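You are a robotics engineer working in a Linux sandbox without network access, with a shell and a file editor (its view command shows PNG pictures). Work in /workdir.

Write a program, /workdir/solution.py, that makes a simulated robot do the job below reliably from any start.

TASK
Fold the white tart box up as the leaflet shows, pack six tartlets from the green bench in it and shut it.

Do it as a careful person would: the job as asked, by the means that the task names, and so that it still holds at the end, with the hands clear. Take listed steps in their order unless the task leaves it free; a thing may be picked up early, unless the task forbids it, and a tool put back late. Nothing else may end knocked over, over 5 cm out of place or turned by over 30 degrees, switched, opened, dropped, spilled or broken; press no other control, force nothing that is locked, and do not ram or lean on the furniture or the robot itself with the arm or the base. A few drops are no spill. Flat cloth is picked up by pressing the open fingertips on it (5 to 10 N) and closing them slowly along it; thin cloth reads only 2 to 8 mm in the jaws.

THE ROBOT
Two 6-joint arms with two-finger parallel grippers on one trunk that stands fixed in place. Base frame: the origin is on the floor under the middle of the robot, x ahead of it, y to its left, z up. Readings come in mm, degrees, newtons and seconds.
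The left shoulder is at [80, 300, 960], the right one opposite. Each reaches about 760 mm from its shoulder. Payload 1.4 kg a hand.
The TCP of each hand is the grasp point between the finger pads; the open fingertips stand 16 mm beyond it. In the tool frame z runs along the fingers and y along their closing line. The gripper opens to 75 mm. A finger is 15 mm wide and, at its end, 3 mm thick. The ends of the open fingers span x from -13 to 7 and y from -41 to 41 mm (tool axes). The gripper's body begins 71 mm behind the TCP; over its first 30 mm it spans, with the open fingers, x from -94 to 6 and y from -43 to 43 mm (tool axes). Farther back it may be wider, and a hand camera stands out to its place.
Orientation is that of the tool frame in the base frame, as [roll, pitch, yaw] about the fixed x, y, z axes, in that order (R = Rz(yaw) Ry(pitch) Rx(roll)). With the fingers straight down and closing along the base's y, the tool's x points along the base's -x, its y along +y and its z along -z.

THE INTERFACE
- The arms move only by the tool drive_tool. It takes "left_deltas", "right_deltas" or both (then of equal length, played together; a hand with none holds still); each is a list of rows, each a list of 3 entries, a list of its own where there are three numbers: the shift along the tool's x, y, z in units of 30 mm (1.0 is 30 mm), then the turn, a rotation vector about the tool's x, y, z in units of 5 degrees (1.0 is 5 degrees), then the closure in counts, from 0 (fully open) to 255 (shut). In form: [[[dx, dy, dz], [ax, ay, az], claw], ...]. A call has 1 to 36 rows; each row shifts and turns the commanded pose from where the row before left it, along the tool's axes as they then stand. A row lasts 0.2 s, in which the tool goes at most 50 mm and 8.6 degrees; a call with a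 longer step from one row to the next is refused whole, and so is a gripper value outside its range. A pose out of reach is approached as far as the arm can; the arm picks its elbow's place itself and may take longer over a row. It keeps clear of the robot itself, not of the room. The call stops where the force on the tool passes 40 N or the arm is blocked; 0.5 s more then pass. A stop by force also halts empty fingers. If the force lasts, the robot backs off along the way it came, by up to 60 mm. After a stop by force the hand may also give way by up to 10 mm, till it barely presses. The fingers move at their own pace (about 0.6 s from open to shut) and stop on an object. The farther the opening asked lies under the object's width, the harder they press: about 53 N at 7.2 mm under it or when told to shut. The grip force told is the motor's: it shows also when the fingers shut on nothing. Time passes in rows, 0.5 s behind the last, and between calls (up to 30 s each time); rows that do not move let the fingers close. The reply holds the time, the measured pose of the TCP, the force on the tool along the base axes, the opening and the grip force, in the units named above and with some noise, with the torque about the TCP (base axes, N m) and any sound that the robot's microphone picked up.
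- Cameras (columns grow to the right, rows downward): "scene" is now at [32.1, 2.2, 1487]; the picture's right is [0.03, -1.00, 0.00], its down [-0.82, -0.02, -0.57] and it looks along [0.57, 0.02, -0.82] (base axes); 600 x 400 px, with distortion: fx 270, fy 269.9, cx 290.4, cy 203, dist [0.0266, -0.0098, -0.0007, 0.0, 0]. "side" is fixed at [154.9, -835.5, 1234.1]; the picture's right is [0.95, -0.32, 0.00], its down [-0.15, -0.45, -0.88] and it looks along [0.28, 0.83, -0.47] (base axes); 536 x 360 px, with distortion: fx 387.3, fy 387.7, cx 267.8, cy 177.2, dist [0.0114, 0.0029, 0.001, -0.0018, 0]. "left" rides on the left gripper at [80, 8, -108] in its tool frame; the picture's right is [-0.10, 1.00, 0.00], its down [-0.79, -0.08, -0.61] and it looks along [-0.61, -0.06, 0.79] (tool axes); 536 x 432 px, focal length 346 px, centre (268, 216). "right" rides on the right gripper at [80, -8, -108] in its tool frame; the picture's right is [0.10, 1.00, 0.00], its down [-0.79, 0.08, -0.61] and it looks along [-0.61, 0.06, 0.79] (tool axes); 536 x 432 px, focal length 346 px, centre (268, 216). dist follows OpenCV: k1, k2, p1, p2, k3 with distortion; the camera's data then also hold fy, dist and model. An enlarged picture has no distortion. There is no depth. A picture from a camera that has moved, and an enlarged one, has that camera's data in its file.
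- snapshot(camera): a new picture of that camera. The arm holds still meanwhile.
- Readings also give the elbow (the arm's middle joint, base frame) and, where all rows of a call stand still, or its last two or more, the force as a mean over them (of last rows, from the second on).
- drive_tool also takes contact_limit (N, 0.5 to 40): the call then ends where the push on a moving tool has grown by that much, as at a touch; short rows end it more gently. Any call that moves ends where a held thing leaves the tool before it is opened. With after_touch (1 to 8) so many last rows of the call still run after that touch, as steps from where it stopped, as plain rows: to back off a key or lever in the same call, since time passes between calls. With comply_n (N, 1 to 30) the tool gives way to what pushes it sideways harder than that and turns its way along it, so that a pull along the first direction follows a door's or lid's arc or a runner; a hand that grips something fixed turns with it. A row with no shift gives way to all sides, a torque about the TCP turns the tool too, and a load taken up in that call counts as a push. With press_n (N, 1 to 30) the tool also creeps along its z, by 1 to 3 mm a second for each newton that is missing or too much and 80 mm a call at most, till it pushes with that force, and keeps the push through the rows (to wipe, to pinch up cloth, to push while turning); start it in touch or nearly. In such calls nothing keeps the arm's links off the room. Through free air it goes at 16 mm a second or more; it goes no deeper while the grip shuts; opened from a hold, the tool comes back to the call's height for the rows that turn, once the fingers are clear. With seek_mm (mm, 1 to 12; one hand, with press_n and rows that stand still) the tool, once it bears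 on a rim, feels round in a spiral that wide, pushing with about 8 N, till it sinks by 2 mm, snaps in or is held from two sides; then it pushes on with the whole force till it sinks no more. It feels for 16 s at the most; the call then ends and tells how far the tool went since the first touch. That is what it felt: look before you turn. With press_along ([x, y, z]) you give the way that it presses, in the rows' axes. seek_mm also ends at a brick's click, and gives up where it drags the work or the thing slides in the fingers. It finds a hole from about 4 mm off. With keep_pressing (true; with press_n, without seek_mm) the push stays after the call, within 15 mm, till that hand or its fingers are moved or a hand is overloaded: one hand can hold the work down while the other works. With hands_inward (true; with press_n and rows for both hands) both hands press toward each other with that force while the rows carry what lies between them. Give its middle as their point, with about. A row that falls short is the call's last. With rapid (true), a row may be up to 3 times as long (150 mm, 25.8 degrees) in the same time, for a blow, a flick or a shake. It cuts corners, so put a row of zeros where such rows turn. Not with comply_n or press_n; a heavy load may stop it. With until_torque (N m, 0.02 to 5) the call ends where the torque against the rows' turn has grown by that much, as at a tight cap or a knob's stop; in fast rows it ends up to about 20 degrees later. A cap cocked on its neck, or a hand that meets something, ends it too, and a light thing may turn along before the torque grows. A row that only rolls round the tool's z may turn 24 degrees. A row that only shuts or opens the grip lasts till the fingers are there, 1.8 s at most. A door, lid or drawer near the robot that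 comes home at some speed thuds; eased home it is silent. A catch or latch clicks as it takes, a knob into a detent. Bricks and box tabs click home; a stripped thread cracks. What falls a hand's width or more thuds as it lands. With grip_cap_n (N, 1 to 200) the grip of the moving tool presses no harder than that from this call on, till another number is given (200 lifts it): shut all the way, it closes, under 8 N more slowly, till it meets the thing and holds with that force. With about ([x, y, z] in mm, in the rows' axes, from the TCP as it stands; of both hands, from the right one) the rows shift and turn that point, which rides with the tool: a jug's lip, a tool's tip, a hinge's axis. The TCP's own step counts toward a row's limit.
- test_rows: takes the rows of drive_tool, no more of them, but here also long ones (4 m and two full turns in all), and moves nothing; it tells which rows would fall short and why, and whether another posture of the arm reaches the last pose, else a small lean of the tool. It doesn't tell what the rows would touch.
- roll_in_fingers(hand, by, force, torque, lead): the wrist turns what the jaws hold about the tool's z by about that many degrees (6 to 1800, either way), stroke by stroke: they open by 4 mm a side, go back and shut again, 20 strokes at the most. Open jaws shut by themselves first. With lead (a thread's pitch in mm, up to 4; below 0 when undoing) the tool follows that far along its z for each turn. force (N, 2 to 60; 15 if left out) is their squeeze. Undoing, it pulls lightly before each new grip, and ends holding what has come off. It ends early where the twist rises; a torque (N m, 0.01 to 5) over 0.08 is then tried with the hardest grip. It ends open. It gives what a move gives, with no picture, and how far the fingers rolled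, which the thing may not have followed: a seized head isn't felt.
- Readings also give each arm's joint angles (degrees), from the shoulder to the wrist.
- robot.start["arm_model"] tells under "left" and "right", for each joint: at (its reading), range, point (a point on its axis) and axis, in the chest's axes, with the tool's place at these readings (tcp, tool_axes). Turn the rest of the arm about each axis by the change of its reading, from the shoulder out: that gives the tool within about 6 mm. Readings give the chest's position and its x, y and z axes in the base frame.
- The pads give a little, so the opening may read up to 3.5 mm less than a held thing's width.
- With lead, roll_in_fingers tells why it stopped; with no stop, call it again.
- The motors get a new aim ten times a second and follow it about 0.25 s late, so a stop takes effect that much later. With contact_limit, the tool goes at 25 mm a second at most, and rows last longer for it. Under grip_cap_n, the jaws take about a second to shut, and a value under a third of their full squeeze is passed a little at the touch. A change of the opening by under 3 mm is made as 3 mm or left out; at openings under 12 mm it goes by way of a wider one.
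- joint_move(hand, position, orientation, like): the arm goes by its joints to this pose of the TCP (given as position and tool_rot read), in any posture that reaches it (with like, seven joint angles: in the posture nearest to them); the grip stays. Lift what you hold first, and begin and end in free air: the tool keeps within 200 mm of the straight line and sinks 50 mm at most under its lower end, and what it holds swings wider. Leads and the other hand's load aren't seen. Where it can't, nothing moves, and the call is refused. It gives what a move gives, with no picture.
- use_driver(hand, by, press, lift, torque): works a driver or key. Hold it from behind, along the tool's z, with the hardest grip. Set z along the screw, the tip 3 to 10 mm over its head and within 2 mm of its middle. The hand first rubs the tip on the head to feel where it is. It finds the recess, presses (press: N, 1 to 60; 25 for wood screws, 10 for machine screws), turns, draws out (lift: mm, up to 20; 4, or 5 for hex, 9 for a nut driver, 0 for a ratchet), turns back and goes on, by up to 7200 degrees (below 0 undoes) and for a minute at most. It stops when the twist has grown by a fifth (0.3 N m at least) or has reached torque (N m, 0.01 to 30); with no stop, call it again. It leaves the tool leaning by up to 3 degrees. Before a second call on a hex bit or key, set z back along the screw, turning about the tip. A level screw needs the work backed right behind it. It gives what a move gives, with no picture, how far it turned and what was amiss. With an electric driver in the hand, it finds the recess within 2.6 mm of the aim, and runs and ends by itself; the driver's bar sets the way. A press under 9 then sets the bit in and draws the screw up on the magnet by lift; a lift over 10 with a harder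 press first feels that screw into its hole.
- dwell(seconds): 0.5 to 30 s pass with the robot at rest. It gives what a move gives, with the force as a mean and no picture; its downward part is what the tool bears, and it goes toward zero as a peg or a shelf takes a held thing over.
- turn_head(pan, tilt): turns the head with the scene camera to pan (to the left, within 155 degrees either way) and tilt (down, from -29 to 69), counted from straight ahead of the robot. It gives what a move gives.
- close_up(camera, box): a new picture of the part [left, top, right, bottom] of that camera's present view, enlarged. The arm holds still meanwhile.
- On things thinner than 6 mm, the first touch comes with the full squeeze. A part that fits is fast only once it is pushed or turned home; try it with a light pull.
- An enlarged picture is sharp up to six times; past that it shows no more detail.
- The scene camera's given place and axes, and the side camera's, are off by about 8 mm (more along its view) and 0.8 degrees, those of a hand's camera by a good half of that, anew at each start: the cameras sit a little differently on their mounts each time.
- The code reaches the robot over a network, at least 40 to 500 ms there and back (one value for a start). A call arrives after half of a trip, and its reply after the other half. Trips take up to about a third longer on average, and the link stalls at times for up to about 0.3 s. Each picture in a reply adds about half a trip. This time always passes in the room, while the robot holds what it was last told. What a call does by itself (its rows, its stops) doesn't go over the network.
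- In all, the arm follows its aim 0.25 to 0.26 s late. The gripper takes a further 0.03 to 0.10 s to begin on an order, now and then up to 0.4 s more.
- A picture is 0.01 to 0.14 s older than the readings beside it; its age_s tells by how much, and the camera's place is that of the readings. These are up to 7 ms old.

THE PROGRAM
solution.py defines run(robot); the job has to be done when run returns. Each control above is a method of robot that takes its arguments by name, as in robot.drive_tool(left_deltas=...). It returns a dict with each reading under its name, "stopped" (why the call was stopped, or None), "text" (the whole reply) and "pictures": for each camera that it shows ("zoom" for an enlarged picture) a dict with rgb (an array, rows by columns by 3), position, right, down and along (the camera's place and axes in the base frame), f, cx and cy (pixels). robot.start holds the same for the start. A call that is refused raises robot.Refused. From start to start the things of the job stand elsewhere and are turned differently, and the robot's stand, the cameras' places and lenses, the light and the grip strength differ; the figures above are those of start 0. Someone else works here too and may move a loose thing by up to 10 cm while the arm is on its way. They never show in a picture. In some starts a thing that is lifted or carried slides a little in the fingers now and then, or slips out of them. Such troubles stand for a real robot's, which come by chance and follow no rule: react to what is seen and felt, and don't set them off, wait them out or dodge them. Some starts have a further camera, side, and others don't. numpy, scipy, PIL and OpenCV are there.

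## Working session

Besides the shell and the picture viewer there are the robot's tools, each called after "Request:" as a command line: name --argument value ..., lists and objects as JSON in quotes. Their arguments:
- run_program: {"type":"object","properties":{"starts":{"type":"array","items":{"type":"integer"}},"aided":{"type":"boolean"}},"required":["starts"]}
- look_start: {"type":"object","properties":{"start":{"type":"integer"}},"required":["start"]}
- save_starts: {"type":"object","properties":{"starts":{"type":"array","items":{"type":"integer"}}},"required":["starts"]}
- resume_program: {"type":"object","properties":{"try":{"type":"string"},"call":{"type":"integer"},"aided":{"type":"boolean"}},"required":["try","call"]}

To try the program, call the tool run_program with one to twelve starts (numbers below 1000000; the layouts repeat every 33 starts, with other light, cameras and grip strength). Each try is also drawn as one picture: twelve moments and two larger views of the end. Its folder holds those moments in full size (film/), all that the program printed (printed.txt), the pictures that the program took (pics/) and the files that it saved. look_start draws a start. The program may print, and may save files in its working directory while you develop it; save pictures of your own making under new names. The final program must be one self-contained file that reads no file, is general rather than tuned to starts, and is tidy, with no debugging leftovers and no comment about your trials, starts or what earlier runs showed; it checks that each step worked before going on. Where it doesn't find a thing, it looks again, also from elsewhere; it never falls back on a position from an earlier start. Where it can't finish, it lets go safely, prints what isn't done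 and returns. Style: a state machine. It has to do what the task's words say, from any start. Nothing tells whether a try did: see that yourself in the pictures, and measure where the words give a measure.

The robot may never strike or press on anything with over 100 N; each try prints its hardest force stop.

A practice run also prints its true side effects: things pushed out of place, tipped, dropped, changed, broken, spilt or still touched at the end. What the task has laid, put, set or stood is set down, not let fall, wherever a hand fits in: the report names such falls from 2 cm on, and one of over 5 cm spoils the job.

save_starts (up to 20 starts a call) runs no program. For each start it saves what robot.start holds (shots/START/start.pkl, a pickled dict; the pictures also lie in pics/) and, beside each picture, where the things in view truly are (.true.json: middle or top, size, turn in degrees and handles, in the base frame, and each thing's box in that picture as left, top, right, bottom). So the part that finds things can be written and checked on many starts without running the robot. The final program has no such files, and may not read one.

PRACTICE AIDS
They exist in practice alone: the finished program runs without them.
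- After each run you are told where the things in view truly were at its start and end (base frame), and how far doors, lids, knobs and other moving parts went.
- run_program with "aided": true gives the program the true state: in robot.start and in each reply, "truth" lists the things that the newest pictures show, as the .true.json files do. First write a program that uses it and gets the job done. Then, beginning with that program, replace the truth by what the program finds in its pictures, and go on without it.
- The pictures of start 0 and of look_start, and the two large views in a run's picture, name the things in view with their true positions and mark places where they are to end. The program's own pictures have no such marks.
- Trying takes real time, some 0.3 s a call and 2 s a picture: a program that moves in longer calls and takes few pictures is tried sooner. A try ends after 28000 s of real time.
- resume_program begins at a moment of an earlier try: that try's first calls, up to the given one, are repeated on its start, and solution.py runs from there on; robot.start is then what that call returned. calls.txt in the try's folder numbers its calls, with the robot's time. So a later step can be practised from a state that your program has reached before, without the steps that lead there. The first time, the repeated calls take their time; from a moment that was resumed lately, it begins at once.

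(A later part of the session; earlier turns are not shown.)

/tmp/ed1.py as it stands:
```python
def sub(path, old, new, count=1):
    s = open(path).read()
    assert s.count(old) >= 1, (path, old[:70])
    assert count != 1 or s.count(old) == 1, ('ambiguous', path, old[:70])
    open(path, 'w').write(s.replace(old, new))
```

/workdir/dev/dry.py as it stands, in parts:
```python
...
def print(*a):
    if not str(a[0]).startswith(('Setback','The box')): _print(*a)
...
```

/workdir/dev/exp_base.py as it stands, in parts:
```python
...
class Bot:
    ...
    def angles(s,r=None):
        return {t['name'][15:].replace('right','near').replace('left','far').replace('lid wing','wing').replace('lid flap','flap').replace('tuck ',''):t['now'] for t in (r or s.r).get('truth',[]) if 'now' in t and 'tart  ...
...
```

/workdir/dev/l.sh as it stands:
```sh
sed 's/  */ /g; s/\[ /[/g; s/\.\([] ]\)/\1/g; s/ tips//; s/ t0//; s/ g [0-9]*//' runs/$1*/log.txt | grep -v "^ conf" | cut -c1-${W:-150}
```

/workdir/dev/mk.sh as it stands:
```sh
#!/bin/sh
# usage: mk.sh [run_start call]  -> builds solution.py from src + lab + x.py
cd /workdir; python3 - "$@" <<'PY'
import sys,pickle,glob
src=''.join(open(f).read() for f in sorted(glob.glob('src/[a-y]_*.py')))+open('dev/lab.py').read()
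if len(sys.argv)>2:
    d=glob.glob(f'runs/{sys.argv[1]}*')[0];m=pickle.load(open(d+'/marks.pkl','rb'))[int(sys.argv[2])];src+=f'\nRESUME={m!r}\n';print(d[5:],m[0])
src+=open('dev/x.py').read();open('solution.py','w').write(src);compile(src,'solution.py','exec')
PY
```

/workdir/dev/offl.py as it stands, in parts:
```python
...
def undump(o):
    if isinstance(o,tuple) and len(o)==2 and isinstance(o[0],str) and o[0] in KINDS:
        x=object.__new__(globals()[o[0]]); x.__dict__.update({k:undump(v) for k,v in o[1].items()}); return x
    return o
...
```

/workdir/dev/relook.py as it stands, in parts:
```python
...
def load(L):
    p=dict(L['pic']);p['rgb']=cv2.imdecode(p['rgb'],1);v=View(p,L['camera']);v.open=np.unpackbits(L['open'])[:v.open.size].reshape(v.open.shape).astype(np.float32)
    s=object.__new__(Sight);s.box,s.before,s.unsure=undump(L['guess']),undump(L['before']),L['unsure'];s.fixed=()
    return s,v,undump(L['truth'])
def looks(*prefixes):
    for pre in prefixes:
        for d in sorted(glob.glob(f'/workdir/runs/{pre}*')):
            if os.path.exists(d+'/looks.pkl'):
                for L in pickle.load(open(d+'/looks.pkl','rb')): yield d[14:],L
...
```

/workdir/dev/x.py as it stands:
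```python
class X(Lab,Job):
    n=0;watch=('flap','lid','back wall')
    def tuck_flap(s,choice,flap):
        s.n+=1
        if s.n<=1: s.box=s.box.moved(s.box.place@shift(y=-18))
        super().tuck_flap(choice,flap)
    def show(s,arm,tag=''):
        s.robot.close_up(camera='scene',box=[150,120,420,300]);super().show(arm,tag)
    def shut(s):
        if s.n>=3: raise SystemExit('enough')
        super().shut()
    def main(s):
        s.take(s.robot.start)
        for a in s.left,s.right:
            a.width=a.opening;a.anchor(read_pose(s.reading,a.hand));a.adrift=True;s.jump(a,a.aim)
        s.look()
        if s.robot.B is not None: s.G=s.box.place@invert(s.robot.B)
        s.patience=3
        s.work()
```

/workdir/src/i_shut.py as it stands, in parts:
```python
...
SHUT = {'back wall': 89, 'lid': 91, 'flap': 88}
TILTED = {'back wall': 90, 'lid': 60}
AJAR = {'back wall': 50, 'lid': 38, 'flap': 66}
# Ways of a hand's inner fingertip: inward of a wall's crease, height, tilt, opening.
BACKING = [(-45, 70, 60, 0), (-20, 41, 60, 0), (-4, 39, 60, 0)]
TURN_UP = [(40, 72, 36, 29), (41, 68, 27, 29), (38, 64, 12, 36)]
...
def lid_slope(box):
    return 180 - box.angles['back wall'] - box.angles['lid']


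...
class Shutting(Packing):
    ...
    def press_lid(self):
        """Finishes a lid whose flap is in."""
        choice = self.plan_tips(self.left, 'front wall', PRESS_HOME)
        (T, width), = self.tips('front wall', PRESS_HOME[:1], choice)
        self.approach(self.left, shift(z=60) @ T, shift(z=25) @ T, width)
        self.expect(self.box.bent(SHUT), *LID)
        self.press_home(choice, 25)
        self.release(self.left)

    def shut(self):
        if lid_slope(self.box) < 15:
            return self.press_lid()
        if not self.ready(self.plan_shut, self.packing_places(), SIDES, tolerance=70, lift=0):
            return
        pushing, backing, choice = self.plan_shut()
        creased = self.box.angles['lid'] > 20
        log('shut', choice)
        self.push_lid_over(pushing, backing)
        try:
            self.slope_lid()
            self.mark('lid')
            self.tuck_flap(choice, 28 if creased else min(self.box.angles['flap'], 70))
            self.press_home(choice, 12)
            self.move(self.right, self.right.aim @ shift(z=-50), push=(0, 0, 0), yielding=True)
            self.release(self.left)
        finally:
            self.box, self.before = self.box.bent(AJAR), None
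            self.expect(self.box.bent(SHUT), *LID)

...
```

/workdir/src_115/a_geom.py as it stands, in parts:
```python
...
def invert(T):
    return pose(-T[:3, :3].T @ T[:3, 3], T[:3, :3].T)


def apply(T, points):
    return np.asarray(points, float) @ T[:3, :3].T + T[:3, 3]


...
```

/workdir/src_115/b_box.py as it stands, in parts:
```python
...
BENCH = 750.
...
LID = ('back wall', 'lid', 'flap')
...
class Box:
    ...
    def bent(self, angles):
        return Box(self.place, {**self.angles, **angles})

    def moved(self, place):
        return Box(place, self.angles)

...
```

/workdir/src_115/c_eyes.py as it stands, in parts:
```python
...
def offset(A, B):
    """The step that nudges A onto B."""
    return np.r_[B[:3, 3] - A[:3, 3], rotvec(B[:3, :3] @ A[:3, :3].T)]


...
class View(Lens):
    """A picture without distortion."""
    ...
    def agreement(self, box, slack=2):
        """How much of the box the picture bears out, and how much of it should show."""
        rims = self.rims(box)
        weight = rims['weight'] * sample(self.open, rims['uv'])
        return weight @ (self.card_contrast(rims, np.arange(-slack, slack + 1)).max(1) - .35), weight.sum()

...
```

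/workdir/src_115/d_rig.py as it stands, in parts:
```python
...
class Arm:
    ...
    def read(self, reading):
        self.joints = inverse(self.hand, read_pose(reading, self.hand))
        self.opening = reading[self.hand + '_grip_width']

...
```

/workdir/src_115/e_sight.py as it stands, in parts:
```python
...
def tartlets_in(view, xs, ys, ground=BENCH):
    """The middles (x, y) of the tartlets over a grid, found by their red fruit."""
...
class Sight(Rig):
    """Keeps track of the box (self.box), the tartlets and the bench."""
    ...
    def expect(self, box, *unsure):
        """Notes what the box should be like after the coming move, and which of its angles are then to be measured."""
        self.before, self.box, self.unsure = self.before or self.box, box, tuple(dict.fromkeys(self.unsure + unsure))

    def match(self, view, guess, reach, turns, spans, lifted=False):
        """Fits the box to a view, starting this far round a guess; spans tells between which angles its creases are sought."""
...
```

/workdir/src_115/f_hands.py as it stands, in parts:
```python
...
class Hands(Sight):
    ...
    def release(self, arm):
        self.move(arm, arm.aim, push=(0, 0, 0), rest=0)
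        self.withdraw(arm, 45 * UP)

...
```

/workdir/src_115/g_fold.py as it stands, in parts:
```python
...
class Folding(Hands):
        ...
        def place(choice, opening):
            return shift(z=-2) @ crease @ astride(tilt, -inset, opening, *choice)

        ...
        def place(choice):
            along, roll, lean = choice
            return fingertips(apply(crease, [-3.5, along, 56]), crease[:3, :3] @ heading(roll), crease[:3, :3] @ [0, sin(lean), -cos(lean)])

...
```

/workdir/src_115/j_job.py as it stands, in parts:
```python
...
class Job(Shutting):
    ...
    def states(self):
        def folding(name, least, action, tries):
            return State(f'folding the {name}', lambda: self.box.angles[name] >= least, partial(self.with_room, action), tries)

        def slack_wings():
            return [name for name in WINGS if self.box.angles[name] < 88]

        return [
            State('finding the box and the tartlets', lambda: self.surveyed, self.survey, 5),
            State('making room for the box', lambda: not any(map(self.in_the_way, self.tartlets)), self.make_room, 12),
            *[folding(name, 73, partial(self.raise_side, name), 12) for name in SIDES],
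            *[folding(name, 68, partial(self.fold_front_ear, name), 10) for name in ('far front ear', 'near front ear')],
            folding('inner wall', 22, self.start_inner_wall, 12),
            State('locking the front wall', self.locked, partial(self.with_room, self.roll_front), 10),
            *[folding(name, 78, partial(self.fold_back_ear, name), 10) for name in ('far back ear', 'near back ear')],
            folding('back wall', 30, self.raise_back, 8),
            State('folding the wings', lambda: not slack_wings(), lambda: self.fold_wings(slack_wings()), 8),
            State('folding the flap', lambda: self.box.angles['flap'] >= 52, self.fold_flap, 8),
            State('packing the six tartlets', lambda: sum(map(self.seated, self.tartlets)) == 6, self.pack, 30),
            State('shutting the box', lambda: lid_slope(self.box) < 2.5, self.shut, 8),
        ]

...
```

```bash
cd /workdir && cat src/b_box.py src/c_eyes.py; cat dev/offl.py
```

```text
# ------------------------------------------------------------------ the box

BENCH = 750.
CARD = 2.75


def mirrored(half):
    return half + [(-x, y) for x, y in half[::-1]]


def one_side(tag, s):
    def flip(points):
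        return [(s * x, y) for x, y in points]
    return {
        tag + ' side': ('floor', (s * 103.5, 0), (s, 0), flip([(103.5, -76.2), (152.1, -76.2), (152.1, 76), (103.5, 76)])),
        tag + ' front ear': (tag + ' side', (s * 103.5, -76.2), (0, -1),
                             flip([(106.5, -76.2), (106.5, -134.7), (140.3, -134.7), (150.2, -114.6), (150.2, -76.2)])),
        tag + ' back ear': (tag + ' side', (s * 103.5, 76), (0, 1),
                            flip([(106.5, 76), (150.2, 76), (150.2, 111.8), (140.2, 131.9), (106.5, 131.9)])),
        tag + ' wing': ('lid', (s * 100, 200), (s, 0),
                        flip([(100, 134), (104.2, 135), (111.6, 137.5), (122.7, 149), (131.7, 162.8), (139.7, 178.7),
                              (139.7, 252.3), (100, 268)])),
    }


# The flat blank: x toward the robot, y toward the lid, the origin under the middle of the floor.
# name: (the panel it hangs on, a point of the crease, the way from the crease into the panel, outline)
PANELS = {
    'floor': (None, (0, 0), (1, 0), mirrored([(103.5, -79), (103.5, 79)])),
    'front wall': ('floor', (0, -79), (0, -1), mirrored([(105, -128.6), (105, -79)])),
    'wall top': ('front wall', (0, -128.6), (0, -1), mirrored([(101, -134.6), (101, -128.6)])),
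    'inner wall': ('wall top', (0, -134.6), (0, -1),
                   mirrored([(39.5, -180.7), (41.5, -183.7), (72, -183.7), (73.5, -180.7), (97.9, -180.7), (101, -134.6)])),
    'back wall': ('floor', (0, 79), (0, 1), mirrored([(103.5, 79), (103.5, 128.6)])),
    'lid': ('back wall', (0, 128.6), (0, 1), mirrored([(100, 128.6), (100, 275.9)])),
    'flap': ('lid', (0, 275.9), (0, 1), mirrored([(93.8, 275.9), (82.6, 315)])),
    **one_side('near', 1), **one_side('far', -1),
}
FRONT = ('front wall', 'inner wall')
LID = ('back wall', 'lid', 'flap')

# A crease's frame on the flat blank: x points into the panel, y along the crease, z off the inner face.
CREASES = {name: pose([*point, CARD / 2], frame(UP, [*way, 0])) for name, (_, point, way, _) in PANELS.items()}
OUTLINES = {name: np.array([(x, y, CARD / 2) for x, y in panel[3]]) for name, panel in PANELS.items()}
WIDTHS = {name: apply(invert(CREASES[name]), OUTLINES[name])[:, 0].max() for name in PANELS}


def hanging_on(name):
    """A panel and all that moves with it."""
    return [name] + [other for child, panel in PANELS.items() if panel[0] == name for other in hanging_on(child)]


def scatter(name, spacing=14):
    """Points all over a panel of the flat blank."""
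    outline = OUTLINES[name]
    rim = [np.linspace(a, b, int(np.linalg.norm(b - a) / spacing) + 1, endpoint=False)
           for a, b in zip(outline, np.roll(outline, -1, 0))]
    (x0, y0, _), (x1, y1, _) = outline.min(0), outline.max(0)
    inside = [(x, y, CARD / 2) for x in np.arange(x0, x1, spacing) for y in np.arange(y0, y1, spacing)
              if cv2.pointPolygonTest(outline[:, :2].astype(np.float32), (x, y), True) > spacing / 2]
    return np.vstack(rim + inside)


SCATTER = {name: scatter(name) for name in PANELS}


class Box:
    """Where the blank lies and how far each of its creases is folded."""

    def __init__(self, place, angles=None):
        self.place = place
        self.angles = {**dict.fromkeys(PANELS, 0.), **(angles or {})}
        self.motions = {'floor': place}

    def bent(self, angles):
        return Box(self.place, {**self.angles, **angles})

    def moved(self, place):
        return Box(place, self.angles)

    def crease(self, name):
        return self.panel(PANELS[name][0]) @ CREASES[name]

    def panel(self, name):
        """The motion that takes a panel from the flat blank to where it is."""
        if name not in self.motions:
            self.motions[name] = self.crease(name) @ spin([0, -1, 0], self.angles[name]) @ invert(CREASES[name])
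        return self.motions[name]

    def points(self, spared=()):
        return np.vstack([apply(self.panel(name), SCATTER[name]) for name in PANELS if name not in spared])


def lying(x, y, yaw):
    return pose([x, y, BENCH], turn(UP, yaw))


def levelled(place):
    return lying(*place[:2, 3], bearing(place[:, 0]))


def sprung(angle):
    """Where a crease comes to rest that was folded this far."""
    return max(0.6 * (angle - 14), 0)


# ------------------------------------------------------------------ seeing the box

NAMES = list(PANELS)
CARRIES = np.array([[other in hanging_on(name) for other in NAMES] for name in NAMES])
CHART_CORNER = np.array([-170, -200])
RIM_SPACING = 8.


def draw_chart():
    """The flat blank at a millimetre a cell; each cell holds the number of its panel, or -1."""
    chart = np.full((530, 340), -1, np.int16)
    for index, name in enumerate(NAMES):
        cv2.fillPoly(chart, [np.round((OUTLINES[name][:, :2] - CHART_CORNER) * 8).astype(np.int32)], index, shift=3)
    return chart


CHART = draw_chart()


def panel_at(points):
    cells = np.clip(points[..., :2] - CHART_CORNER + .5, 0, np.array(CHART.shape[::-1]) - 1).astype(int)
    return CHART[cells[..., 1], cells[..., 0]]


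def rim_marks():
    """Points round each panel: the panel, the point, the way along the rim, the way out, and the panel across a crease."""
    marks = []
    for index, name in enumerate(NAMES):
        outline = OUTLINES[name]
        for a, b in zip(outline, np.roll(outline, -1, 0)):
            length, along = np.linalg.norm(b - a), unit(b - a)
            out = cross(along, UP) * np.sign(cv2.contourArea(outline[:, :2].astype(np.float32), True))
            count = round((length - 4) / RIM_SPACING)
            for t in np.arange(count) + .5:
                point = a + along * (2 + t * (length - 4) / count)
                other = panel_at(point + 2 * out)
                joined = other >= 0 and (PANELS[name][0] == NAMES[other] or PANELS[NAMES[other]][0] == name)
                marks.append((index, point, along, out, other if joined else -1))
    return [np.array(column) for column in zip(*marks)]


RIM_PANEL, RIM_POINT, RIM_ALONG, RIM_OUT, RIM_JOINED = rim_marks()


def camera_pose(picture):
    return pose(picture['position'], frame(picture['along'], picture['right']))


def sample(image, uv):
    uv = np.asarray(uv, np.float32)
    flat = uv.reshape(-1, uv.shape[-2], 2)
    return cv2.remap(image, flat, None, cv2.INTER_LINEAR).reshape(uv.shape[:-1] + image.shape[2:])


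def nudged(T, step):
    """A pose shifted and turned about its own origin, both along the base's axes."""
    return pose(T[:3, 3] + step[:3], from_rotvec(step[3:6]) @ T[:3, :3])


def offset(A, B):
    """The step that nudges A onto B."""
    return np.r_[B[:3, 3] - A[:3, 3], rotvec(B[:3, :3] @ A[:3, :3].T)]


def crowding(uv, way, spacing, darkening):
    """How many rims lie on the same edge of the picture as each rim point."""
    i, j = cKDTree(uv).query_pairs(np.percentile(spacing, 90) + 1, output_type='ndarray').T
    step, facing = uv[j] - uv[i], (way[i] * way[j]).sum(1)
    beside, ahead = (step * way[i]).sum(1), (step[:, 0] * way[i, 1] - step[:, 1] * way[i, 0]) / spacing[i, 0]
    share = np.clip(2 - np.abs(beside) / 2.5, 0, 1) * np.clip(1 - np.abs(ahead), 0, 1)
    share *= (np.abs(facing) > .9) & (facing * darkening[i] * darkening[j] >= 0)
    return 1 + np.bincount(np.r_[i, j], np.r_[share, share], len(uv))


class Lens:
    """Where a camera stands and how it maps points to pixels."""

    def __init__(self, picture, camera):
        self.camera, self.f, self.centre = camera, picture['f'], np.array([picture['cx'], picture['cy']])
        self.size = np.array(picture['rgb'].shape[1::-1])

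    def project(self, points):
        local = (points - self.camera[:3, 3]) @ self.camera[:3, :3]
        return self.centre + self.f * local[..., :2] / np.maximum(local[..., 2:], 1)


class View(Lens):
    """A picture without distortion."""

    def __init__(self, picture, camera):
        super().__init__(picture, camera)
        colour = cv2.GaussianBlur(picture['rgb'].astype(np.float32), (0, 0), .9) + 8
        light = colour.min(2)
        self.colour = np.log(colour)
        self.slope = np.dstack(np.gradient(light)[::-1]) / cv2.blur(cv2.dilate(light, np.ones((11, 11))), (5, 5))[..., None]
        greenness = self.colour @ np.float32([-.5, 1, -.5])
        self.neutral = np.clip((np.percentile(greenness, 20) + .14 - greenness) / .045, 0, 1).astype(np.float32)
        self.open = np.zeros(light.shape, np.float32)
        self.open[4:-4, 4:-4] = 1

    def plan(self, xs, ys, height):
        """How green, how red and how light a level grid of points is, and whether each is in sight."""
        uv = self.project(np.stack(np.meshgrid(xs, ys, height, indexing='ij'), -1)[:, :, 0])
        red, green, blue = sample(self.colour, uv).transpose(2, 0, 1)
        return green - (red + blue) / 2, red - green, green, sample(self.open, uv) > .5

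    def hide(self, balls):
        for *middle, radius in balls:
            depth = (middle - self.camera[:3, 3]) @ self.camera[:3, 2]
            if depth > radius:
                cv2.circle(self.open, self.project(np.array(middle)).astype(int).tolist(), int(self.f * (radius + 7) / depth), 0, -1)

    def rims(self, box):
        """The points of the box's rims that this camera sees, and how each of them should look."""
        motions = np.array([box.panel(name) for name in NAMES])
        turns, places, eye = motions[:, :3, :3], motions[:, :3, 3], self.camera[:3, 3]
        points, along, out = (np.einsum('nij,nj->ni', turns[RIM_PANEL], v) for v in (RIM_POINT, RIM_ALONG, RIM_OUT))
        points, normal = points + places[RIM_PANEL], turns[RIM_PANEL, :, 2]
        back = eye - points
        back /= np.linalg.norm(back, axis=1)[:, None]
        across = np.cross(along, back)
        length = np.linalg.norm(across, axis=1)
        across *= (np.sign((across * out).sum(1) + 1e-9) / length)[:, None]
        face = normal * np.sign((normal * back).sum(1))[:, None] * CARD / 2
        eyes = np.einsum('pji,pj->pi', turns, eye - places)

        def pierced(targets):
            """How far before the targets their lines of sight pass through each panel; -inf where they miss it."""
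            rays = (targets - eye) @ turns
            part = (CARD / 2 - eyes[:, 2:]) / (rays[..., 2] + 1e-9)
            hit = panel_at(eyes[:, None] + rays * part[..., None]) == np.arange(len(NAMES))[:, None]
            hit[RIM_PANEL, np.arange(len(targets))] = False
            return np.where(hit, (1 - part) * np.linalg.norm(targets - eye, axis=1), -np.inf).max(0)

        beside = pierced(points + 4 * across)
        cut, backed = RIM_JOINED < 0, beside > -np.inf
        folded = (normal * turns[RIM_JOINED, :, 2]).sum(1) < cos(30)
        seen = (pierced(points + face - across) < 2.5) & (cut | folded) & ((beside < 4) | ~cut)
        edge_on = (out * back).sum(1) > .4
        kinds = [(seen & ~backed, 1, 1, 1.), (seen & backed & cut & edge_on, 1, 1, .8), (seen & backed & cut & edge_on, -1, -1, .8),
                 (seen & backed & cut & ~edge_on, 1, 0, .6), (seen & backed & ~cut, 1, 0, .25)]
        index = np.concatenate([np.flatnonzero(kind[0]) for kind in kinds])
        side, darkening, weight = np.repeat([kind[1:] for kind in kinds], [kind[0].sum() for kind in kinds], axis=0).T
        points = points[index] + face[index] * side[:, None]
        uv = self.project(points)
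        way = self.project(points + RIM_SPACING * along[index]) - uv
        spacing = np.linalg.norm(way, axis=1)[:, None]
        way = np.c_[way[:, 1], -way[:, 0]] / spacing
        way *= np.sign(((self.project(points + across[index]) - uv) * way).sum(1))[:, None]
        weight = weight * length[index] / crowding(uv, way, spacing, darkening)
        return dict(panel=RIM_PANEL[index], points=points, uv=uv, way=way, darkening=darkening, weight=weight)

    def contrast(self, rims, steps):
        """How well, from 0 to 1, the picture shows each rim point so many pixels farther out."""
        spots = rims['uv'][:, None] + rims['way'][:, None] * np.asarray(steps)[:, None]
        fall = -(sample(self.slope, spots) * rims['way'][:, None]).sum(2)
        sign = rims['darkening'][:, None]
        fall = np.maximum(np.where(sign == 0, np.abs(fall), sign * fall), 0)
        return fall / (fall + np.where(sign == 0, .022, .04)) * sample(self.open, spots)

    def card_contrast(self, rims, steps):
        """The same, but an edge whose light side is green is the bench's own."""
        spots = rims['uv'][:, None] + rims['way'][:, None] * (steps - 2 * rims['darkening'][:, None])[..., None]
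        return self.contrast(rims, steps) * sample(self.neutral, spots)

    def agreement(self, box, slack=2):
        """How much of the box the picture bears out, and how much of it should show."""
        rims = self.rims(box)
        weight = rims['weight'] * sample(self.open, rims['uv'])
        return weight @ (self.card_contrast(rims, np.arange(-slack, slack + 1)).max(1) - .35), weight.sum()

    def shifted(self, box, reach):
        """The best agreement that a shift of the box over the bench gives, and the box so shifted."""
        rims = {key: value[::2] for key, value in self.rims(box).items()}
        angle, wide = np.degrees(np.arctan2(rims['way'][:, 1], rims['way'][:, 0])), np.ones((5, 5), np.uint8)
        steps = np.arange(-reach, reach + 1, min(4, 3.5 * np.linalg.norm(box.place[:3, 3] - self.camera[:3, 3]) / self.f + .8))
        moves = np.stack(np.meshgrid(steps, steps, 0.), -1).reshape(-1, 3)
        total = np.zeros(len(moves))
        for sector in range(0, 360, 30):
            chosen = (np.abs(wrap(angle - sector)) <= 15) & (rims['darkening'] > 0)
            if chosen.any():
                fall = cv2.dilate(np.maximum(self.slope @ -heading(sector)[:2].astype(np.float32), 0), wide)
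                votes = (fall / (fall + .04) - .35) * self.open
                total += sample(votes, self.project(rims['points'][chosen] + moves[:, None])) @ rims['weight'][chosen]
        return total.max(), box.moved(shift(*moves[total.argmax()]) @ box.place)

    def fit(self, box, expected, spread, ranges=(8, 6, 4, 3, 2, 2)):
        """Draws the box onto the picture's edges. spread: how far the six of its place and each angle may be from the expected."""
        for reach in ranges:
            rims = self.rims(box)
            steps = np.arange(-reach - 1, reach + 1.1, .5)
            contrast = self.card_contrast(rims, steps)
            peaks = (contrast[:, 1:-1] >= contrast[:, :-2]) & (contrast[:, 1:-1] > contrast[:, 2:])
            at = (peaks * contrast[:, 1:-1] * (1 - .3 * (steps[1:-1] / (reach + 1)) ** 2)).argmax(1)
            before, peak, after = (contrast[np.arange(len(at)), at + i] for i in range(3))
            miss = steps[at + 1] + np.clip((before - after) / np.minimum(before - 2 * peak + after, -1e-6), -1, 1) / 4
            trust = rims['weight'] * np.clip(peak - .3, 0, .5) * peaks.any(1) * (contrast[:, 1:-1].max(1) > 0)
            points = rims['points']
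            ways = [np.tile(axis, (len(points), 1)) for axis in np.eye(3)]
            ways += [np.radians(np.cross(axis, points - box.place[:3, 3])) for axis in np.eye(3)]
            for index, name in enumerate(NAMES[1:], 1):
                crease = box.crease(name)
                ways.append(np.radians(np.cross(points - crease[:3, 3], crease[:3, 1])) * CARRIES[index, rims['panel'], None])
            slopes = ((self.project(points + np.array(ways)) - rims['uv']) * rims['way']).sum(2).T
            astray = np.r_[offset(box.place, expected.place), [expected.angles[name] - box.angles[name] for name in NAMES[1:]]]
            step = np.zeros(len(spread))
            for softness in reach, reach / 2, reach / 3, reach / 3:
                weights = trust / (1 + ((miss - slopes @ step) / softness) ** 2) / (reach / 2) ** 2
                doubt = np.linalg.inv(slopes.T * weights @ slopes + np.diag(spread ** -2.))
                step = doubt @ (slopes.T * weights @ miss + astray / spread ** 2)
            box = Box(nudged(box.place, step), {name: box.angles[name] + more for name, more in zip(NAMES[1:], step[6:])})
        return box, doubt
# offline: a Job in the state of a mark, with a fake robot
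import os;os.environ['OMP_NUM_THREADS']=os.environ['OPENBLAS_NUM_THREADS']='1'
import glob,sys,json,pickle,time,traceback,zlib
exec(''.join(open(f).read() for f in sorted(glob.glob('/workdir/src/[a-y]_*.py'))))
np.set_printoptions(precision=0,suppress=True,linewidth=200)
def log(*a):
    if a: print('   ',*[round(float(x),1) if isinstance(x,(float,np.floating)) else x for x in a])
KINDS=('Arm','Box','Lens')
def undump(o):
    if isinstance(o,tuple) and len(o)==2 and isinstance(o[0],str) and o[0] in KINDS:
        x=object.__new__(globals()[o[0]]); x.__dict__.update({k:undump(v) for k,v in o[1].items()}); return x
    return o
class Fake:
    class Refused(Exception): pass
    def __getattr__(s,k): return lambda **kw:{'text':'every row is in reach'}
class Off(Job):
    def __init__(s,run,call):
        m=pickle.load(open(f'/workdir/runs/{run}/marks.pkl','rb'));s.calls=sorted(m)
        d=pickle.loads(zlib.decompress(m[call if call>0 else s.calls[call]][1]));s._truth=d.pop('_truth');s.__dict__.update({k:undump(v) for k,v in d.items()});s.robot=Fake()
    def send(s,arm,commands,**k): arm.joints=arm.goal.copy();arm.opening=max(arm.width,2.2)
    def jump(s,arm,T): arm.goal=arm.joints=arm.solve(T);arm.adrift=False
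    def take(s,r):pass
    def show(s,*a):pass
    def note(s,*a):pass
    def mark(s,n):pass
    def report(s,*a):pass
    def confirm(s):pass
    def check_pinch(s,*a):pass
    def look(s,lifted=False): s.before,s.unsure=None,()
```

```bash
cd /workdir && cat > /tmp/t1.py <<'EOF'
exec(open('/workdir/dev/offl.py').read())
for run in '118_start137','119_start137','120_start137':
    L=pickle.load(open(f'/workdir/runs/{run}/looks.pkl','rb'))
    for l in L:
        if l['lifted']=='confirm' or 'lid' not in l['unsure'] or l['before'] is None: continue
        g,b,T,F=map(undump,(l['guess'],l['before'],l['truth'],l['found']))
        if g.angles['lid']<85: continue
        pic={**l['pic'],'rgb':cv2.imdecode(l['pic']['rgb'],-1)}
        v=View(pic,l['camera']);v.open=np.unpackbits(l['open'])[:v.open.size].reshape(v.open.shape).astype(np.float32)
        tr=F.bent({k:T.angles[k] for k in LID}).moved(T.place)
        sc=lambda x:(lambda a,s:round(a/(s+10),2))(*v.agreement(x))
        print(run,l['n'],'true',[round(T.angles[k]) for k in LID],sc(tr),'found',[round(F.angles[k]) for k in LID],sc(F),offset(T.place,F.place)[[0,1,5]],end=' | ')
        for guess,spans in [({'back wall':50,'lid':45,'flap':55},{'back wall':(30,75),'lid':(23,70),'flap':(20,88)})]:
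            a,s,x=Sight.match(None,v,g.bent(guess),28,(-4,0,4),spans)
            print('new',[round(x.angles[k]) for k in LID],round(a/(s+10),2),offset(T.place,x.place)[[0,1,5]],end=' ')
        c=T.place[:2,3]
        print(len(tartlets_in(v,np.arange(c[0]-130,c[0]+130,1.5),np.arange(c[1]-130,c[1]+130,1.5),BENCH+1)))
        if l['n']==1058: cv2.imwrite('/workdir/m.png',pic['rgb'][...,::-1])
EOF
python3 /tmp/t1.py
```

```text
118_start137 1037 true [51, 46, 68] 0.32 found [53, 43, 76] 0.33 [-0. -0. -0.] | new [53, 43, 75] 0.33 [-0. -0. -0.] 6
118_start137 1117 true [87, 93, 87] 0.39 found [86, 96, 68] 0.38 [-0. -0. -1.] | new [77, 20, 66] 0.09 [ -2. -13.  -1.] 1
119_start137 1047 true [49, 51, 38] 0.3 found [48, 51, 78] 0.3 [-0. -0. -0.] | new [49, 51, 39] 0.31 [-1. -0. -0.] 6
119_start137 1135 true [50, 53, 32] 0.31 found [50, 53, 55] 0.26 [-0. -1. -1.] | new [50, 53, 34] 0.29 [-0. -1. -1.] 6
119_start137 1136 true [50, 53, 32] 0.31 found [42, 55, 40] 0.15 [ 3. 20. -1.] | new [50, 53, 33] 0.3 [-0. -1. -1.] 6
119_start137 1223 true [50, 54, 32] 0.3 found [51, 52, 51] 0.27 [-0. -1. -1.] | new [51, 52, 33] 0.3 [-1. -0. -1.] 6
119_start137 1224 true [50, 54, 32] 0.31 found [51, 53, 33] 0.29 [-0. -0. -1.] | new [51, 53, 33] 0.29 [-0. -0. -1.] 6
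119_start137 1307 true [53, 56, 44] 0.29 found [55, 52, 61] 0.31 [-1. -2. -0.] | new [55, 54, 41] 0.29 [-1. -0. -0.] 6
119_start137 1404 true [50, 53, 31] 0.27 found [52, 50, 70] 0.26 [-1. -1.  0.] | new [51, 51, 38] 0.28 [-1. -0.  0.] 6
119_start137 1405 true [50, 53, 31] 0.28 found [51, 51, 38] 0.28 [-1. -0.  0.] | new [51, 51, 38] 0.28 [-1. -0.  0.] 6
119_start137 1511 true [50, 53, 32] 0.28 found [50, 52, 56] 0.26 [-1. -1.  0.] | new [48, 51, 41] 0.18 [-0.  7.  0.] 6
119_start137 1512 true [50, 53, 32] 0.29 found [55, 47, 40] 0.27 [-2. -1.  0.] | new [51, 70, 32] 0.25 [-2. -1.  0.] 6
119_start137 1573 true [51, 54, 30] 0.28 found [53, 53, 110] 0.28 [-1. -1. -0.] | new [51, 43, 61] 0.09 [ 2. 24. -1.] 6
120_start137 1058 true [49, 51, 51] 0.29 found [106, 91, 63] 0.26 [ 0. -0. -0.] | new [45, 53, 56] 0.2 [ 1.  7. -0.] 6
120_start137 1059 true [49, 51, 51] 0.3 found [45, 45, 64] 0.14 [ 4. 29. -0.] | new [45, 54, 55] 0.2 [ 1.  7. -0.] 6
```

View /workdir/m.png

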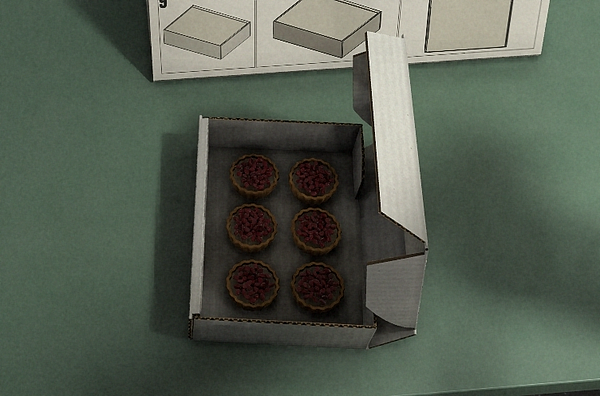

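```bash
cd /workdir && cat > /tmp/t2.py <<'EOF'
exec(open('/workdir/dev/offl.py').read())
ims=[]
for d in sorted(glob.glob('/workdir/runs/1[01]*/looks.pkl')):
    L=pickle.load(open(d,'rb'));l=L[-1];F=undump(l['found'])
    if F.angles['lid']<85: continue
    pic={**l['pic'],'rgb':cv2.imdecode(l['pic']['rgb'],-1)}
    v=View(pic,l['camera']);v.open=np.unpackbits(l['open'])[:v.open.size].reshape(v.open.shape).astype(np.float32)
    c=F.place[:2,3];sp=tartlets_in(v,np.arange(c[0]-130,c[0]+130,1.5),np.arange(c[1]-130,c[1]+130,1.5),BENCH+1)
    print(d.split('/')[3],round(lid_slope(F),1),[apply(invert(F.place),[*s,750])[:2] for s in sp],end='; ')
    if sp: ims.append(cv2.resize(pic['rgb'][...,::-1],(400,270)))
cv2.imwrite('/workdir/m.png',np.hstack(ims[:3]))
EOF
python3 /tmp/t2.py; grep -n "def in_tray" -A8 src/*.py; grep -n "def seated" -A8 src/*.py
```

```text
105_start10 -3.1 [array([-9., 54.])]; 105_start12 -1.4 [array([-10.,  55.])]; 105_start13 -1.7 [array([-10.,  52.])]; 105_start3 -1.8 [array([-9., 54.])]; 105_start35 -1.8 [array([-12.,  53.])]; 105_start40 -0.5 [array([-9., 54.])]; 105_start44 -2.1 [array([-9., 54.])]; 105_start5 -1.3 [array([-9., 53.])]; 105_start6 -2.7 [array([-9., 52.])]; 105_start9 -1.0 [array([-11.,  55.])]; 111_start21 -2.9 [array([-9., 53.])]; 111_start22 -1.9 [array([-10.,  53.])]; 111_start23 -2.1 [array([-9., 53.])]; 111_start24 -1.5 [array([-10.,  55.])]; 111_start25 -0.0 [array([-13.,  52.])]; 111_start26 -0.2 [array([-10.,  54.])]; 111_start27 -3.0 [array([-7., 54.])]; 111_start28 -2.7 [array([-7., 52.])]; 111_start30 -3.6 [array([-8., 53.])]; 111_start31 -3.2 [array([-9., 53.])]; 114_start29 -1.6 [array([-9., 54.])]; 117_start137 -1.9 [array([-9., 53.])]; 118_start137 -1.7 [array([-10.,  53.])]; src/h_pack.py:39:    def in_tray(self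, spot):
src/h_pack.py-40-        return self.locked() and (np.abs(self.on_floor(spot)) < (100, 76)).all()
src/h_pack.py-41-
src/h_pack.py-42-    def ground(self, spot):
src/h_pack.py-43-        return BENCH + CARD * self.in_tray(spot)
src/h_pack.py-44-
src/h_pack.py-45-    def opening_at(self, spot):
src/h_pack.py-46-        return TRAY_WIDTH if self.in_tray(spot) else BENCH_WIDTH
src/h_pack.py-47-
src/h_pack.py:51:    def seated(self, spot):
src/h_pack.py-52-        return cdist([spot], self.slots()).min() < 14
src/h_pack.py-53-
src/h_pack.py-54-    def in_the_way(self, spot, margin=0):
src/h_pack.py-55-        x, y = self.work_places()[0][:2, 3]
src/h_pack.py-56-        return spot[0] < x + 230 + margin and spot[1] < y + 260 + margin
src/h_pack.py-57-
src/h_pack.py-58-    def around(self, tartlets):
src/h_pack.py-59-        """Balls on the box and on these tartlets."""
```

View /workdir/m.png

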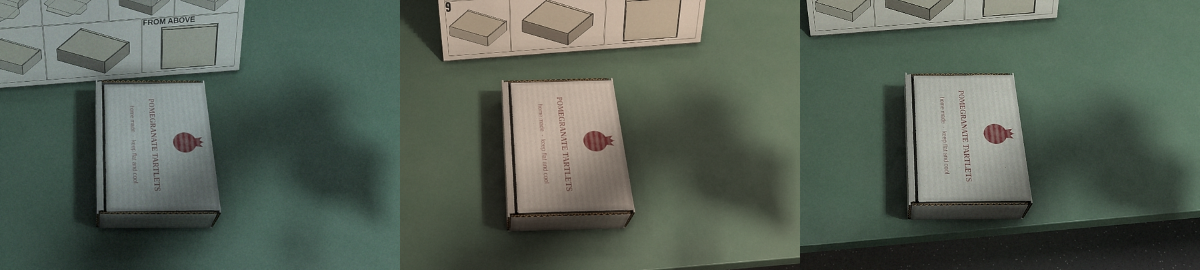

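```bash
cd /workdir && python3 - <<'PY'
exec(open('/tmp/ed1.py').read())
f='src/i_shut.py'
sub(f,"""AJAR = {'back wall': 50, 'lid': 38, 'flap': 66}
""","""AJAR = {'back wall': 50, 'lid': 38, 'flap': 66}
CREASED = {'back wall': 50, 'lid': 52, 'flap': 45}
""")
sub(f,'''    def shut(self):
        if lid_slope(self.box) < 15:
            return self.press_lid()
''','''    def covered(self):
        """Whether the lid hides the tartlets. The red fruit that is printed on it may pass for one of them."""
        return sum(map(self.in_tray, self.tartlets)) < 3

    def expect_lid(self, angles):
        """Notes that the lid should now have these angles, unless it is ajar."""
        self.box, self.before = self.box.bent(AJAR), None
        self.expect(self.box.bent(angles), *LID)

    def shut(self):
        if lid_slope(self.box) < 15:
            return self.press_lid() if self.covered() else self.expect_lid(CREASED)
''')
sub(f,"""        creased = self.box.angles['lid'] > 20
""","""        creased, outcome = self.box.angles['lid'] > 20, CREASED
""")
sub(f,"""            self.release(self.left)
        finally:
            self.box, self.before = self.box.bent(AJAR), None
            self.expect(self.box.bent(SHUT), *LID)
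""","""            self.release(self.left)
            outcome = SHUT
        finally:
            self.expect_lid(outcome)
""")
sub('src/j_job.py',"lambda: lid_slope(self.box) < 2.5, self.shut","lambda: self.covered() and lid_slope(self.box) < 2.5, self.shut")
PY
sh dev/mk.sh 115_start137 967
```

```text
115_start137 967
```

Request:
resume_program --try "115_start137" --call 967 --aided true

```text
start 137: the program ran to its end; ended at 1826 s after 149 calls; force stops 0; side effects: none; picture: runs/121_start137/film.png
truly, at the start (base frame, mm): white tart box middle [403.0, -221.0, 751.0], turned -167.0 degrees; tartlet middle [299.0, 14.0, 760.0], turned -63.0 degrees; white tart box inside top [404.0, -222.0, 753.0], turned -167.0 degrees; tartlet middle [409.0, 150.0, 760.0], turned 35.0 degrees; tartlet middle [420.0, 21.0, 760.0], turned -13.0 degrees; tartlet middle [513.0, 25.0, 760.0], turned 80.0 degrees; tartlet middle [320.0, 112.0, 760.0], turned -67.0 degrees; tartlet middle [596.0, 35.0, 760.0], turned 140.0 degrees; white tart box right front ear middle [255.0, -146.0, 751.0], turned to -0.0 degrees (shut 90.0, open 0.0); white tart box front wall middle [381.0, -119.0, 751.0], turned to -0.0 degrees (shut 90.0, open 0.0); white tart box wall top middle [374.0, -92.0, 751.0], turned to -0.0 degrees (shut 90.0, open 0.0); white tart box inner wall middle [369.0, -65.0, 751.0], turned to -0.0 degrees (shut 90.0, open 0.0); white tart box right side middle [278.0, -249.0, 751.0], turned to 0.0 degrees (shut 90.0, open 0.0); white tart box left front ear middle [506.0, -90.0, 751.0], turned to -0.0 degrees (shut 90.0, open 0.0); white tart box right back ear middle [300.0, -349.0, 751.0], turned to 0.0 degrees (shut 90.0,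 open 0.0); white tart box back wall middle [426.0, -322.0, 751.0], turned to -0.0 degrees (shut 90.0, open 0.0)
truly, at the end (base frame, mm): blue cooling block middle [275.0, 695.0, 785.0], turned 0.0 degrees; white tart box back wall middle [391.0, -216.0, 776.0], turned to 87.5 degrees (shut 90.0, open 0.0); forked post middle [320.0, -830.0, 793.0], turned -90.0 degrees; white tart box right lid wing middle [302.0, -128.0, 780.0], turned to 91.1 degrees (shut 90.0, open 0.0); white carrier base middle [70.0, 800.0, 805.0], turned 0.0 degrees; white tart box lid middle [400.0, -143.0, 799.0], turned to 94.0 degrees (shut 90.0, open 0.0); green top plate middle [275.0, 845.0, 760.0], turned 0.0 degrees; white tart box right side middle [298.0, -123.0, 776.0], turned to 89.5 degrees (shut 90.0, open 0.0); apple ring middle [423.0, -805.0, 760.0], turned -90.0 degrees
truly, parts that move: white tart box right front ear turns from 90 (shut) to 0 (open) degrees: -0 at the start, -0 to 89.6 on the way, 89.6 at the end; white tart box front wall turns from 90 (shut) to 0 (open) degrees: -0 at the start, -0 to 90 on the way, 89.6 at the end; white tart box wall top turns from 90 (shut) to 0 (open) degrees: -0 at the start, -0 to 75.6 on the way, 75.5 at the end; white tart box inner wall turns from 90 (shut) to 0 (open) degrees: -0 at the start, -0 to 103.4 on the way, 103.4 at the end; white tart box right side turns from 90 (shut) to 0 (open) degrees: 0 at the start, 0 to 89.5 on the way, 89.5 at the end; white tart box left front ear turns from 90 (shut) to 0 (open) degrees: -0 at the start, -0 to -0 on the way, -0 at the end; white tart box right back ear turns from 90 (shut) to 0 (open) degrees: 0 at the start, 0 to 93.5 on the way, 89.4 at the end; white tart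 box back wall turns from 90 (shut) to 0 (open) degrees: -0 at the start, -0 to 90.6 on the way, 87.5 at the end
Setback in shutting the box: the flap did not go in behind the front wall
The box is folded, packed and shut.
```

```bash
cd /workdir && W=170 sh dev/l.sh 121 | grep -v deeper| tail -50
```

```text
 look970 0.38 [402 -130] 172 e [0 -4 -0] fw=89(0) wt=82(0) iw=96(0) ns=89(0) nfe=90(0) fs=91(0) ffe=90(0) fbe=89(0)
shut (0, 12, 1)
 > over r [-2 40 70] [-2 79 31] err [-3 0 -0] F [1 2 6] w 54.7 box[403 -125] y172 f=68 l=62 bw=90
 look992 0.34 [403 -129] 172 e [0 -0 -0] bw=89(90) l=65(62) f=66(68) ffe=90(0)
@992 lid t=1673/41
 > under l [-1 -76 86] [-1 -50 111] err [-0 -2 -2] F [9 -6 2] w 36.9 box[402 -125] y172 f=81 l=64 bw=90
 > tuck l [-1 -74 64] [-0 -54 86] err [1 4 10] F [2 -4 13] w 30.0 box[402 -125] y172 f=80 l=78 bw=86
SETBACK the flap did not go in behind the front wall ['shut:2201', 'tuck_flap:2425', 'tuck_flap:2150'] box[402 -125] y172 f=80 l=78 bw=86
 look1032 0.32 [402 -131] 172 e [-0 -0 0] bw=53(51) l=45(47) f=69(63) ffe=90(0)
shut (0, 12, 1)
 > over r [-1 42 88] [0 79 47] err [-2 -1 10] F [4 4 16] w 55.1 box[402 -126] y173 f=63 l=51 bw=91
 look1058 0.32 [403 -130] 172 e [1 -0 -1] bw=90(91) l=53(51) f=65(63) ffe=90(0)
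 look1061 0.16 [405 -124] 172 e [1 6 -1] bw=78(85) l=58(74) f=78(63) ffe=90(0)
 look1062 0.35 [404 -130] 172 e [0 -0 -1] bw=84(85) l=77(74) f=61(63) ffe=90(0)
 look1065 0.33 [404 -130] 172 e [0 0 -1] bw=82(84) l=74(70) f=61(63) ffe=90(0)
@1065 lid t=1759/165
 > under l [-2 -57 81] [-2 -30 107] err [-0 -3 -3] F [6 -6 3] w 37.2 box[402 -128] y173 f=107 l=71 bw=85
 > tuck l [-2 -66 54] [-2 -45 75] err [-0 0 -1] F [-1 -0 4] w 30.4 box[401 -137] y173 f=100 l=83 bw=86
 > turned l [4 -71 53] [4 -48 70] err [6 3 -3] F [7 -5 2] w 29.3 box[401 -137] y173 f=92 l=85 bw=87
 > turned l [0 -72 56] [1 -46 70] err [2 3 0] F [7 -5 2] w 29.6 box[401 -137] y173 f=92 l=85 bw=87
 > turned l [-3 -82 61] [-2 -47 70] err [-1 5 4] F [10 -7 2] w 35.7 box[401 -137] y173 f=92 l=85 bw=87
 > near l [-4 -101 59] [-3 -57 61] err [-2 1 2] F [-5 6 2] w 43.7 box[401 -136] y173 f=90 l=89 bw=87
 > pressed l [-2 -104 48] [-1 -60 50] err [1 -3 -3] F [4 -3 4] w 43.7 box[401 -136] y173 f=87 l=93 bw=88
 look1115 0.38 [401 -141] 172 e [0 -1 -1] bw=87(88) l=96(94) f=67(86) ffe=90(0)
@1116 shutting the box t=1822/271
```

```bash
cd /workdir && sed -i 's/shift(y=-18)/shift(y=-22)/' dev/x.py && sh dev/mk.sh 115_start137 967
```

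```text
115_start137 967
```

Request:
resume_program --try "115_start137" --call 967 --aided true

```text
start 137: the program ran to its end; ended at 1942 s after 298 calls; force stops 0; side effects: none; picture: runs/122_start137/film.png
truly, at the start (base frame, mm): white tart box middle [403.0, -221.0, 751.0], turned -167.0 degrees; tartlet middle [299.0, 14.0, 760.0], turned -63.0 degrees; white tart box inside top [404.0, -222.0, 753.0], turned -167.0 degrees; tartlet middle [409.0, 150.0, 760.0], turned 35.0 degrees; tartlet middle [420.0, 21.0, 760.0], turned -13.0 degrees; tartlet middle [513.0, 25.0, 760.0], turned 80.0 degrees; tartlet middle [320.0, 112.0, 760.0], turned -67.0 degrees; tartlet middle [596.0, 35.0, 760.0], turned 140.0 degrees; white tart box right front ear middle [255.0, -146.0, 751.0], turned to -0.0 degrees (shut 90.0, open 0.0); white tart box front wall middle [381.0, -119.0, 751.0], turned to -0.0 degrees (shut 90.0, open 0.0); white tart box wall top middle [374.0, -92.0, 751.0], turned to -0.0 degrees (shut 90.0, open 0.0); white tart box inner wall middle [369.0, -65.0, 751.0], turned to -0.0 degrees (shut 90.0, open 0.0); white tart box right side middle [278.0, -249.0, 751.0], turned to 0.0 degrees (shut 90.0, open 0.0); white tart box left front ear middle [506.0, -90.0, 751.0], turned to -0.0 degrees (shut 90.0, open 0.0); white tart box right back ear middle [300.0, -349.0, 751.0], turned to 0.0 degrees (shut 90.0, open 0.0); white tart box back wall middle [426.0, -322.0, 751.0], turned to -0.0 degrees (shut 90.0, open 0.0)
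truly, at the end (base frame, mm): white tart box middle [425.0, -131.0, 751.0], turned 174.0 degrees; tartlet middle [430.0, -102.0, 763.0], turned 174.0 degrees; white tart box inside top [425.0, -133.0, 753.0], turned 174.0 degrees; tartlet middle [488.0, -108.0, 763.0], turned 120.0 degrees; tartlet middle [425.0, -162.0, 763.0], turned -112.0 degrees; tartlet middle [364.0, -144.0, 763.0], turned -123.0 degrees; tartlet middle [485.0, -161.0, 763.0], turned -41.0 degrees; tartlet middle [369.0, -95.0, 763.0], turned -42.0 degrees; blue cooling block middle [275.0, 695.0, 785.0], turned 0.0 degrees; white tart box right lid wing middle [319.0, -196.0, 860.0], turned to 91.3 degrees (shut 90.0, open 0.0); white tart box lid middle [416.0, -224.0, 861.0], turned to 53.5 degrees (shut 90.0, open 0.0); white tart box lid flap middle [419.0, -193.0, 947.0], turned to 33.2 degrees (shut 90.0, open 0.0); white tart box right back ear middle [342.0, -199.0, 775.0], turned to 89.3 degrees (shut 90.0, open 0.0); white tart box back wall middle [416.0, -226.0, 770.0], turned to 49.8 degrees (shut 90.0, open 0.0); white tart box left lid wing middle [516.0, -215.0, 860.0], turned to 91.8 degrees (shut 90.0, open 0.0); forked post middle [320.0, -830.0, 793.0], turned -90.0 degrees
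truly, parts that move: white tart box right front ear turns from 90 (shut) to 0 (open) degrees: -0 at the start, -0 to 89.8 on the way, 89.6 at the end; white tart box front wall turns from 90 (shut) to 0 (open) degrees: -0 at the start, -0 to 90.5 on the way, 89.6 at the end; white tart box wall top turns from 90 (shut) to 0 (open) degrees: -0 at the start, -0 to 75.6 on the way, 75.4 at the end; white tart box inner wall turns from 90 (shut) to 0 (open) degrees: -0 at the start, -0 to 103.5 on the way, 103.5 at the end; white tart box right side turns from 90 (shut) to 0 (open) degrees: 0 at the start, 0 to 91.6 on the way, 91.5 at the end; white tart box left front ear turns from 90 (shut) to 0 (open) degrees: -0 at the start, -0 to -0 on the way, -0 at the end; white tart box right back ear turns from 90 (shut) to 0 (open) degrees: 0 at the start, 0 to 122.3 on the way, 89.3 at the end; white tart box back wall turns from 90 (shut) to 0 (open) degrees: -0 at the start, -0 to 90.6 on the way, 49.8 at the end
Setback in shutting the box: the lid does not go down
Setback in shutting the box: the lid does not go down
Setback in shutting the box: the lid does not go down
```

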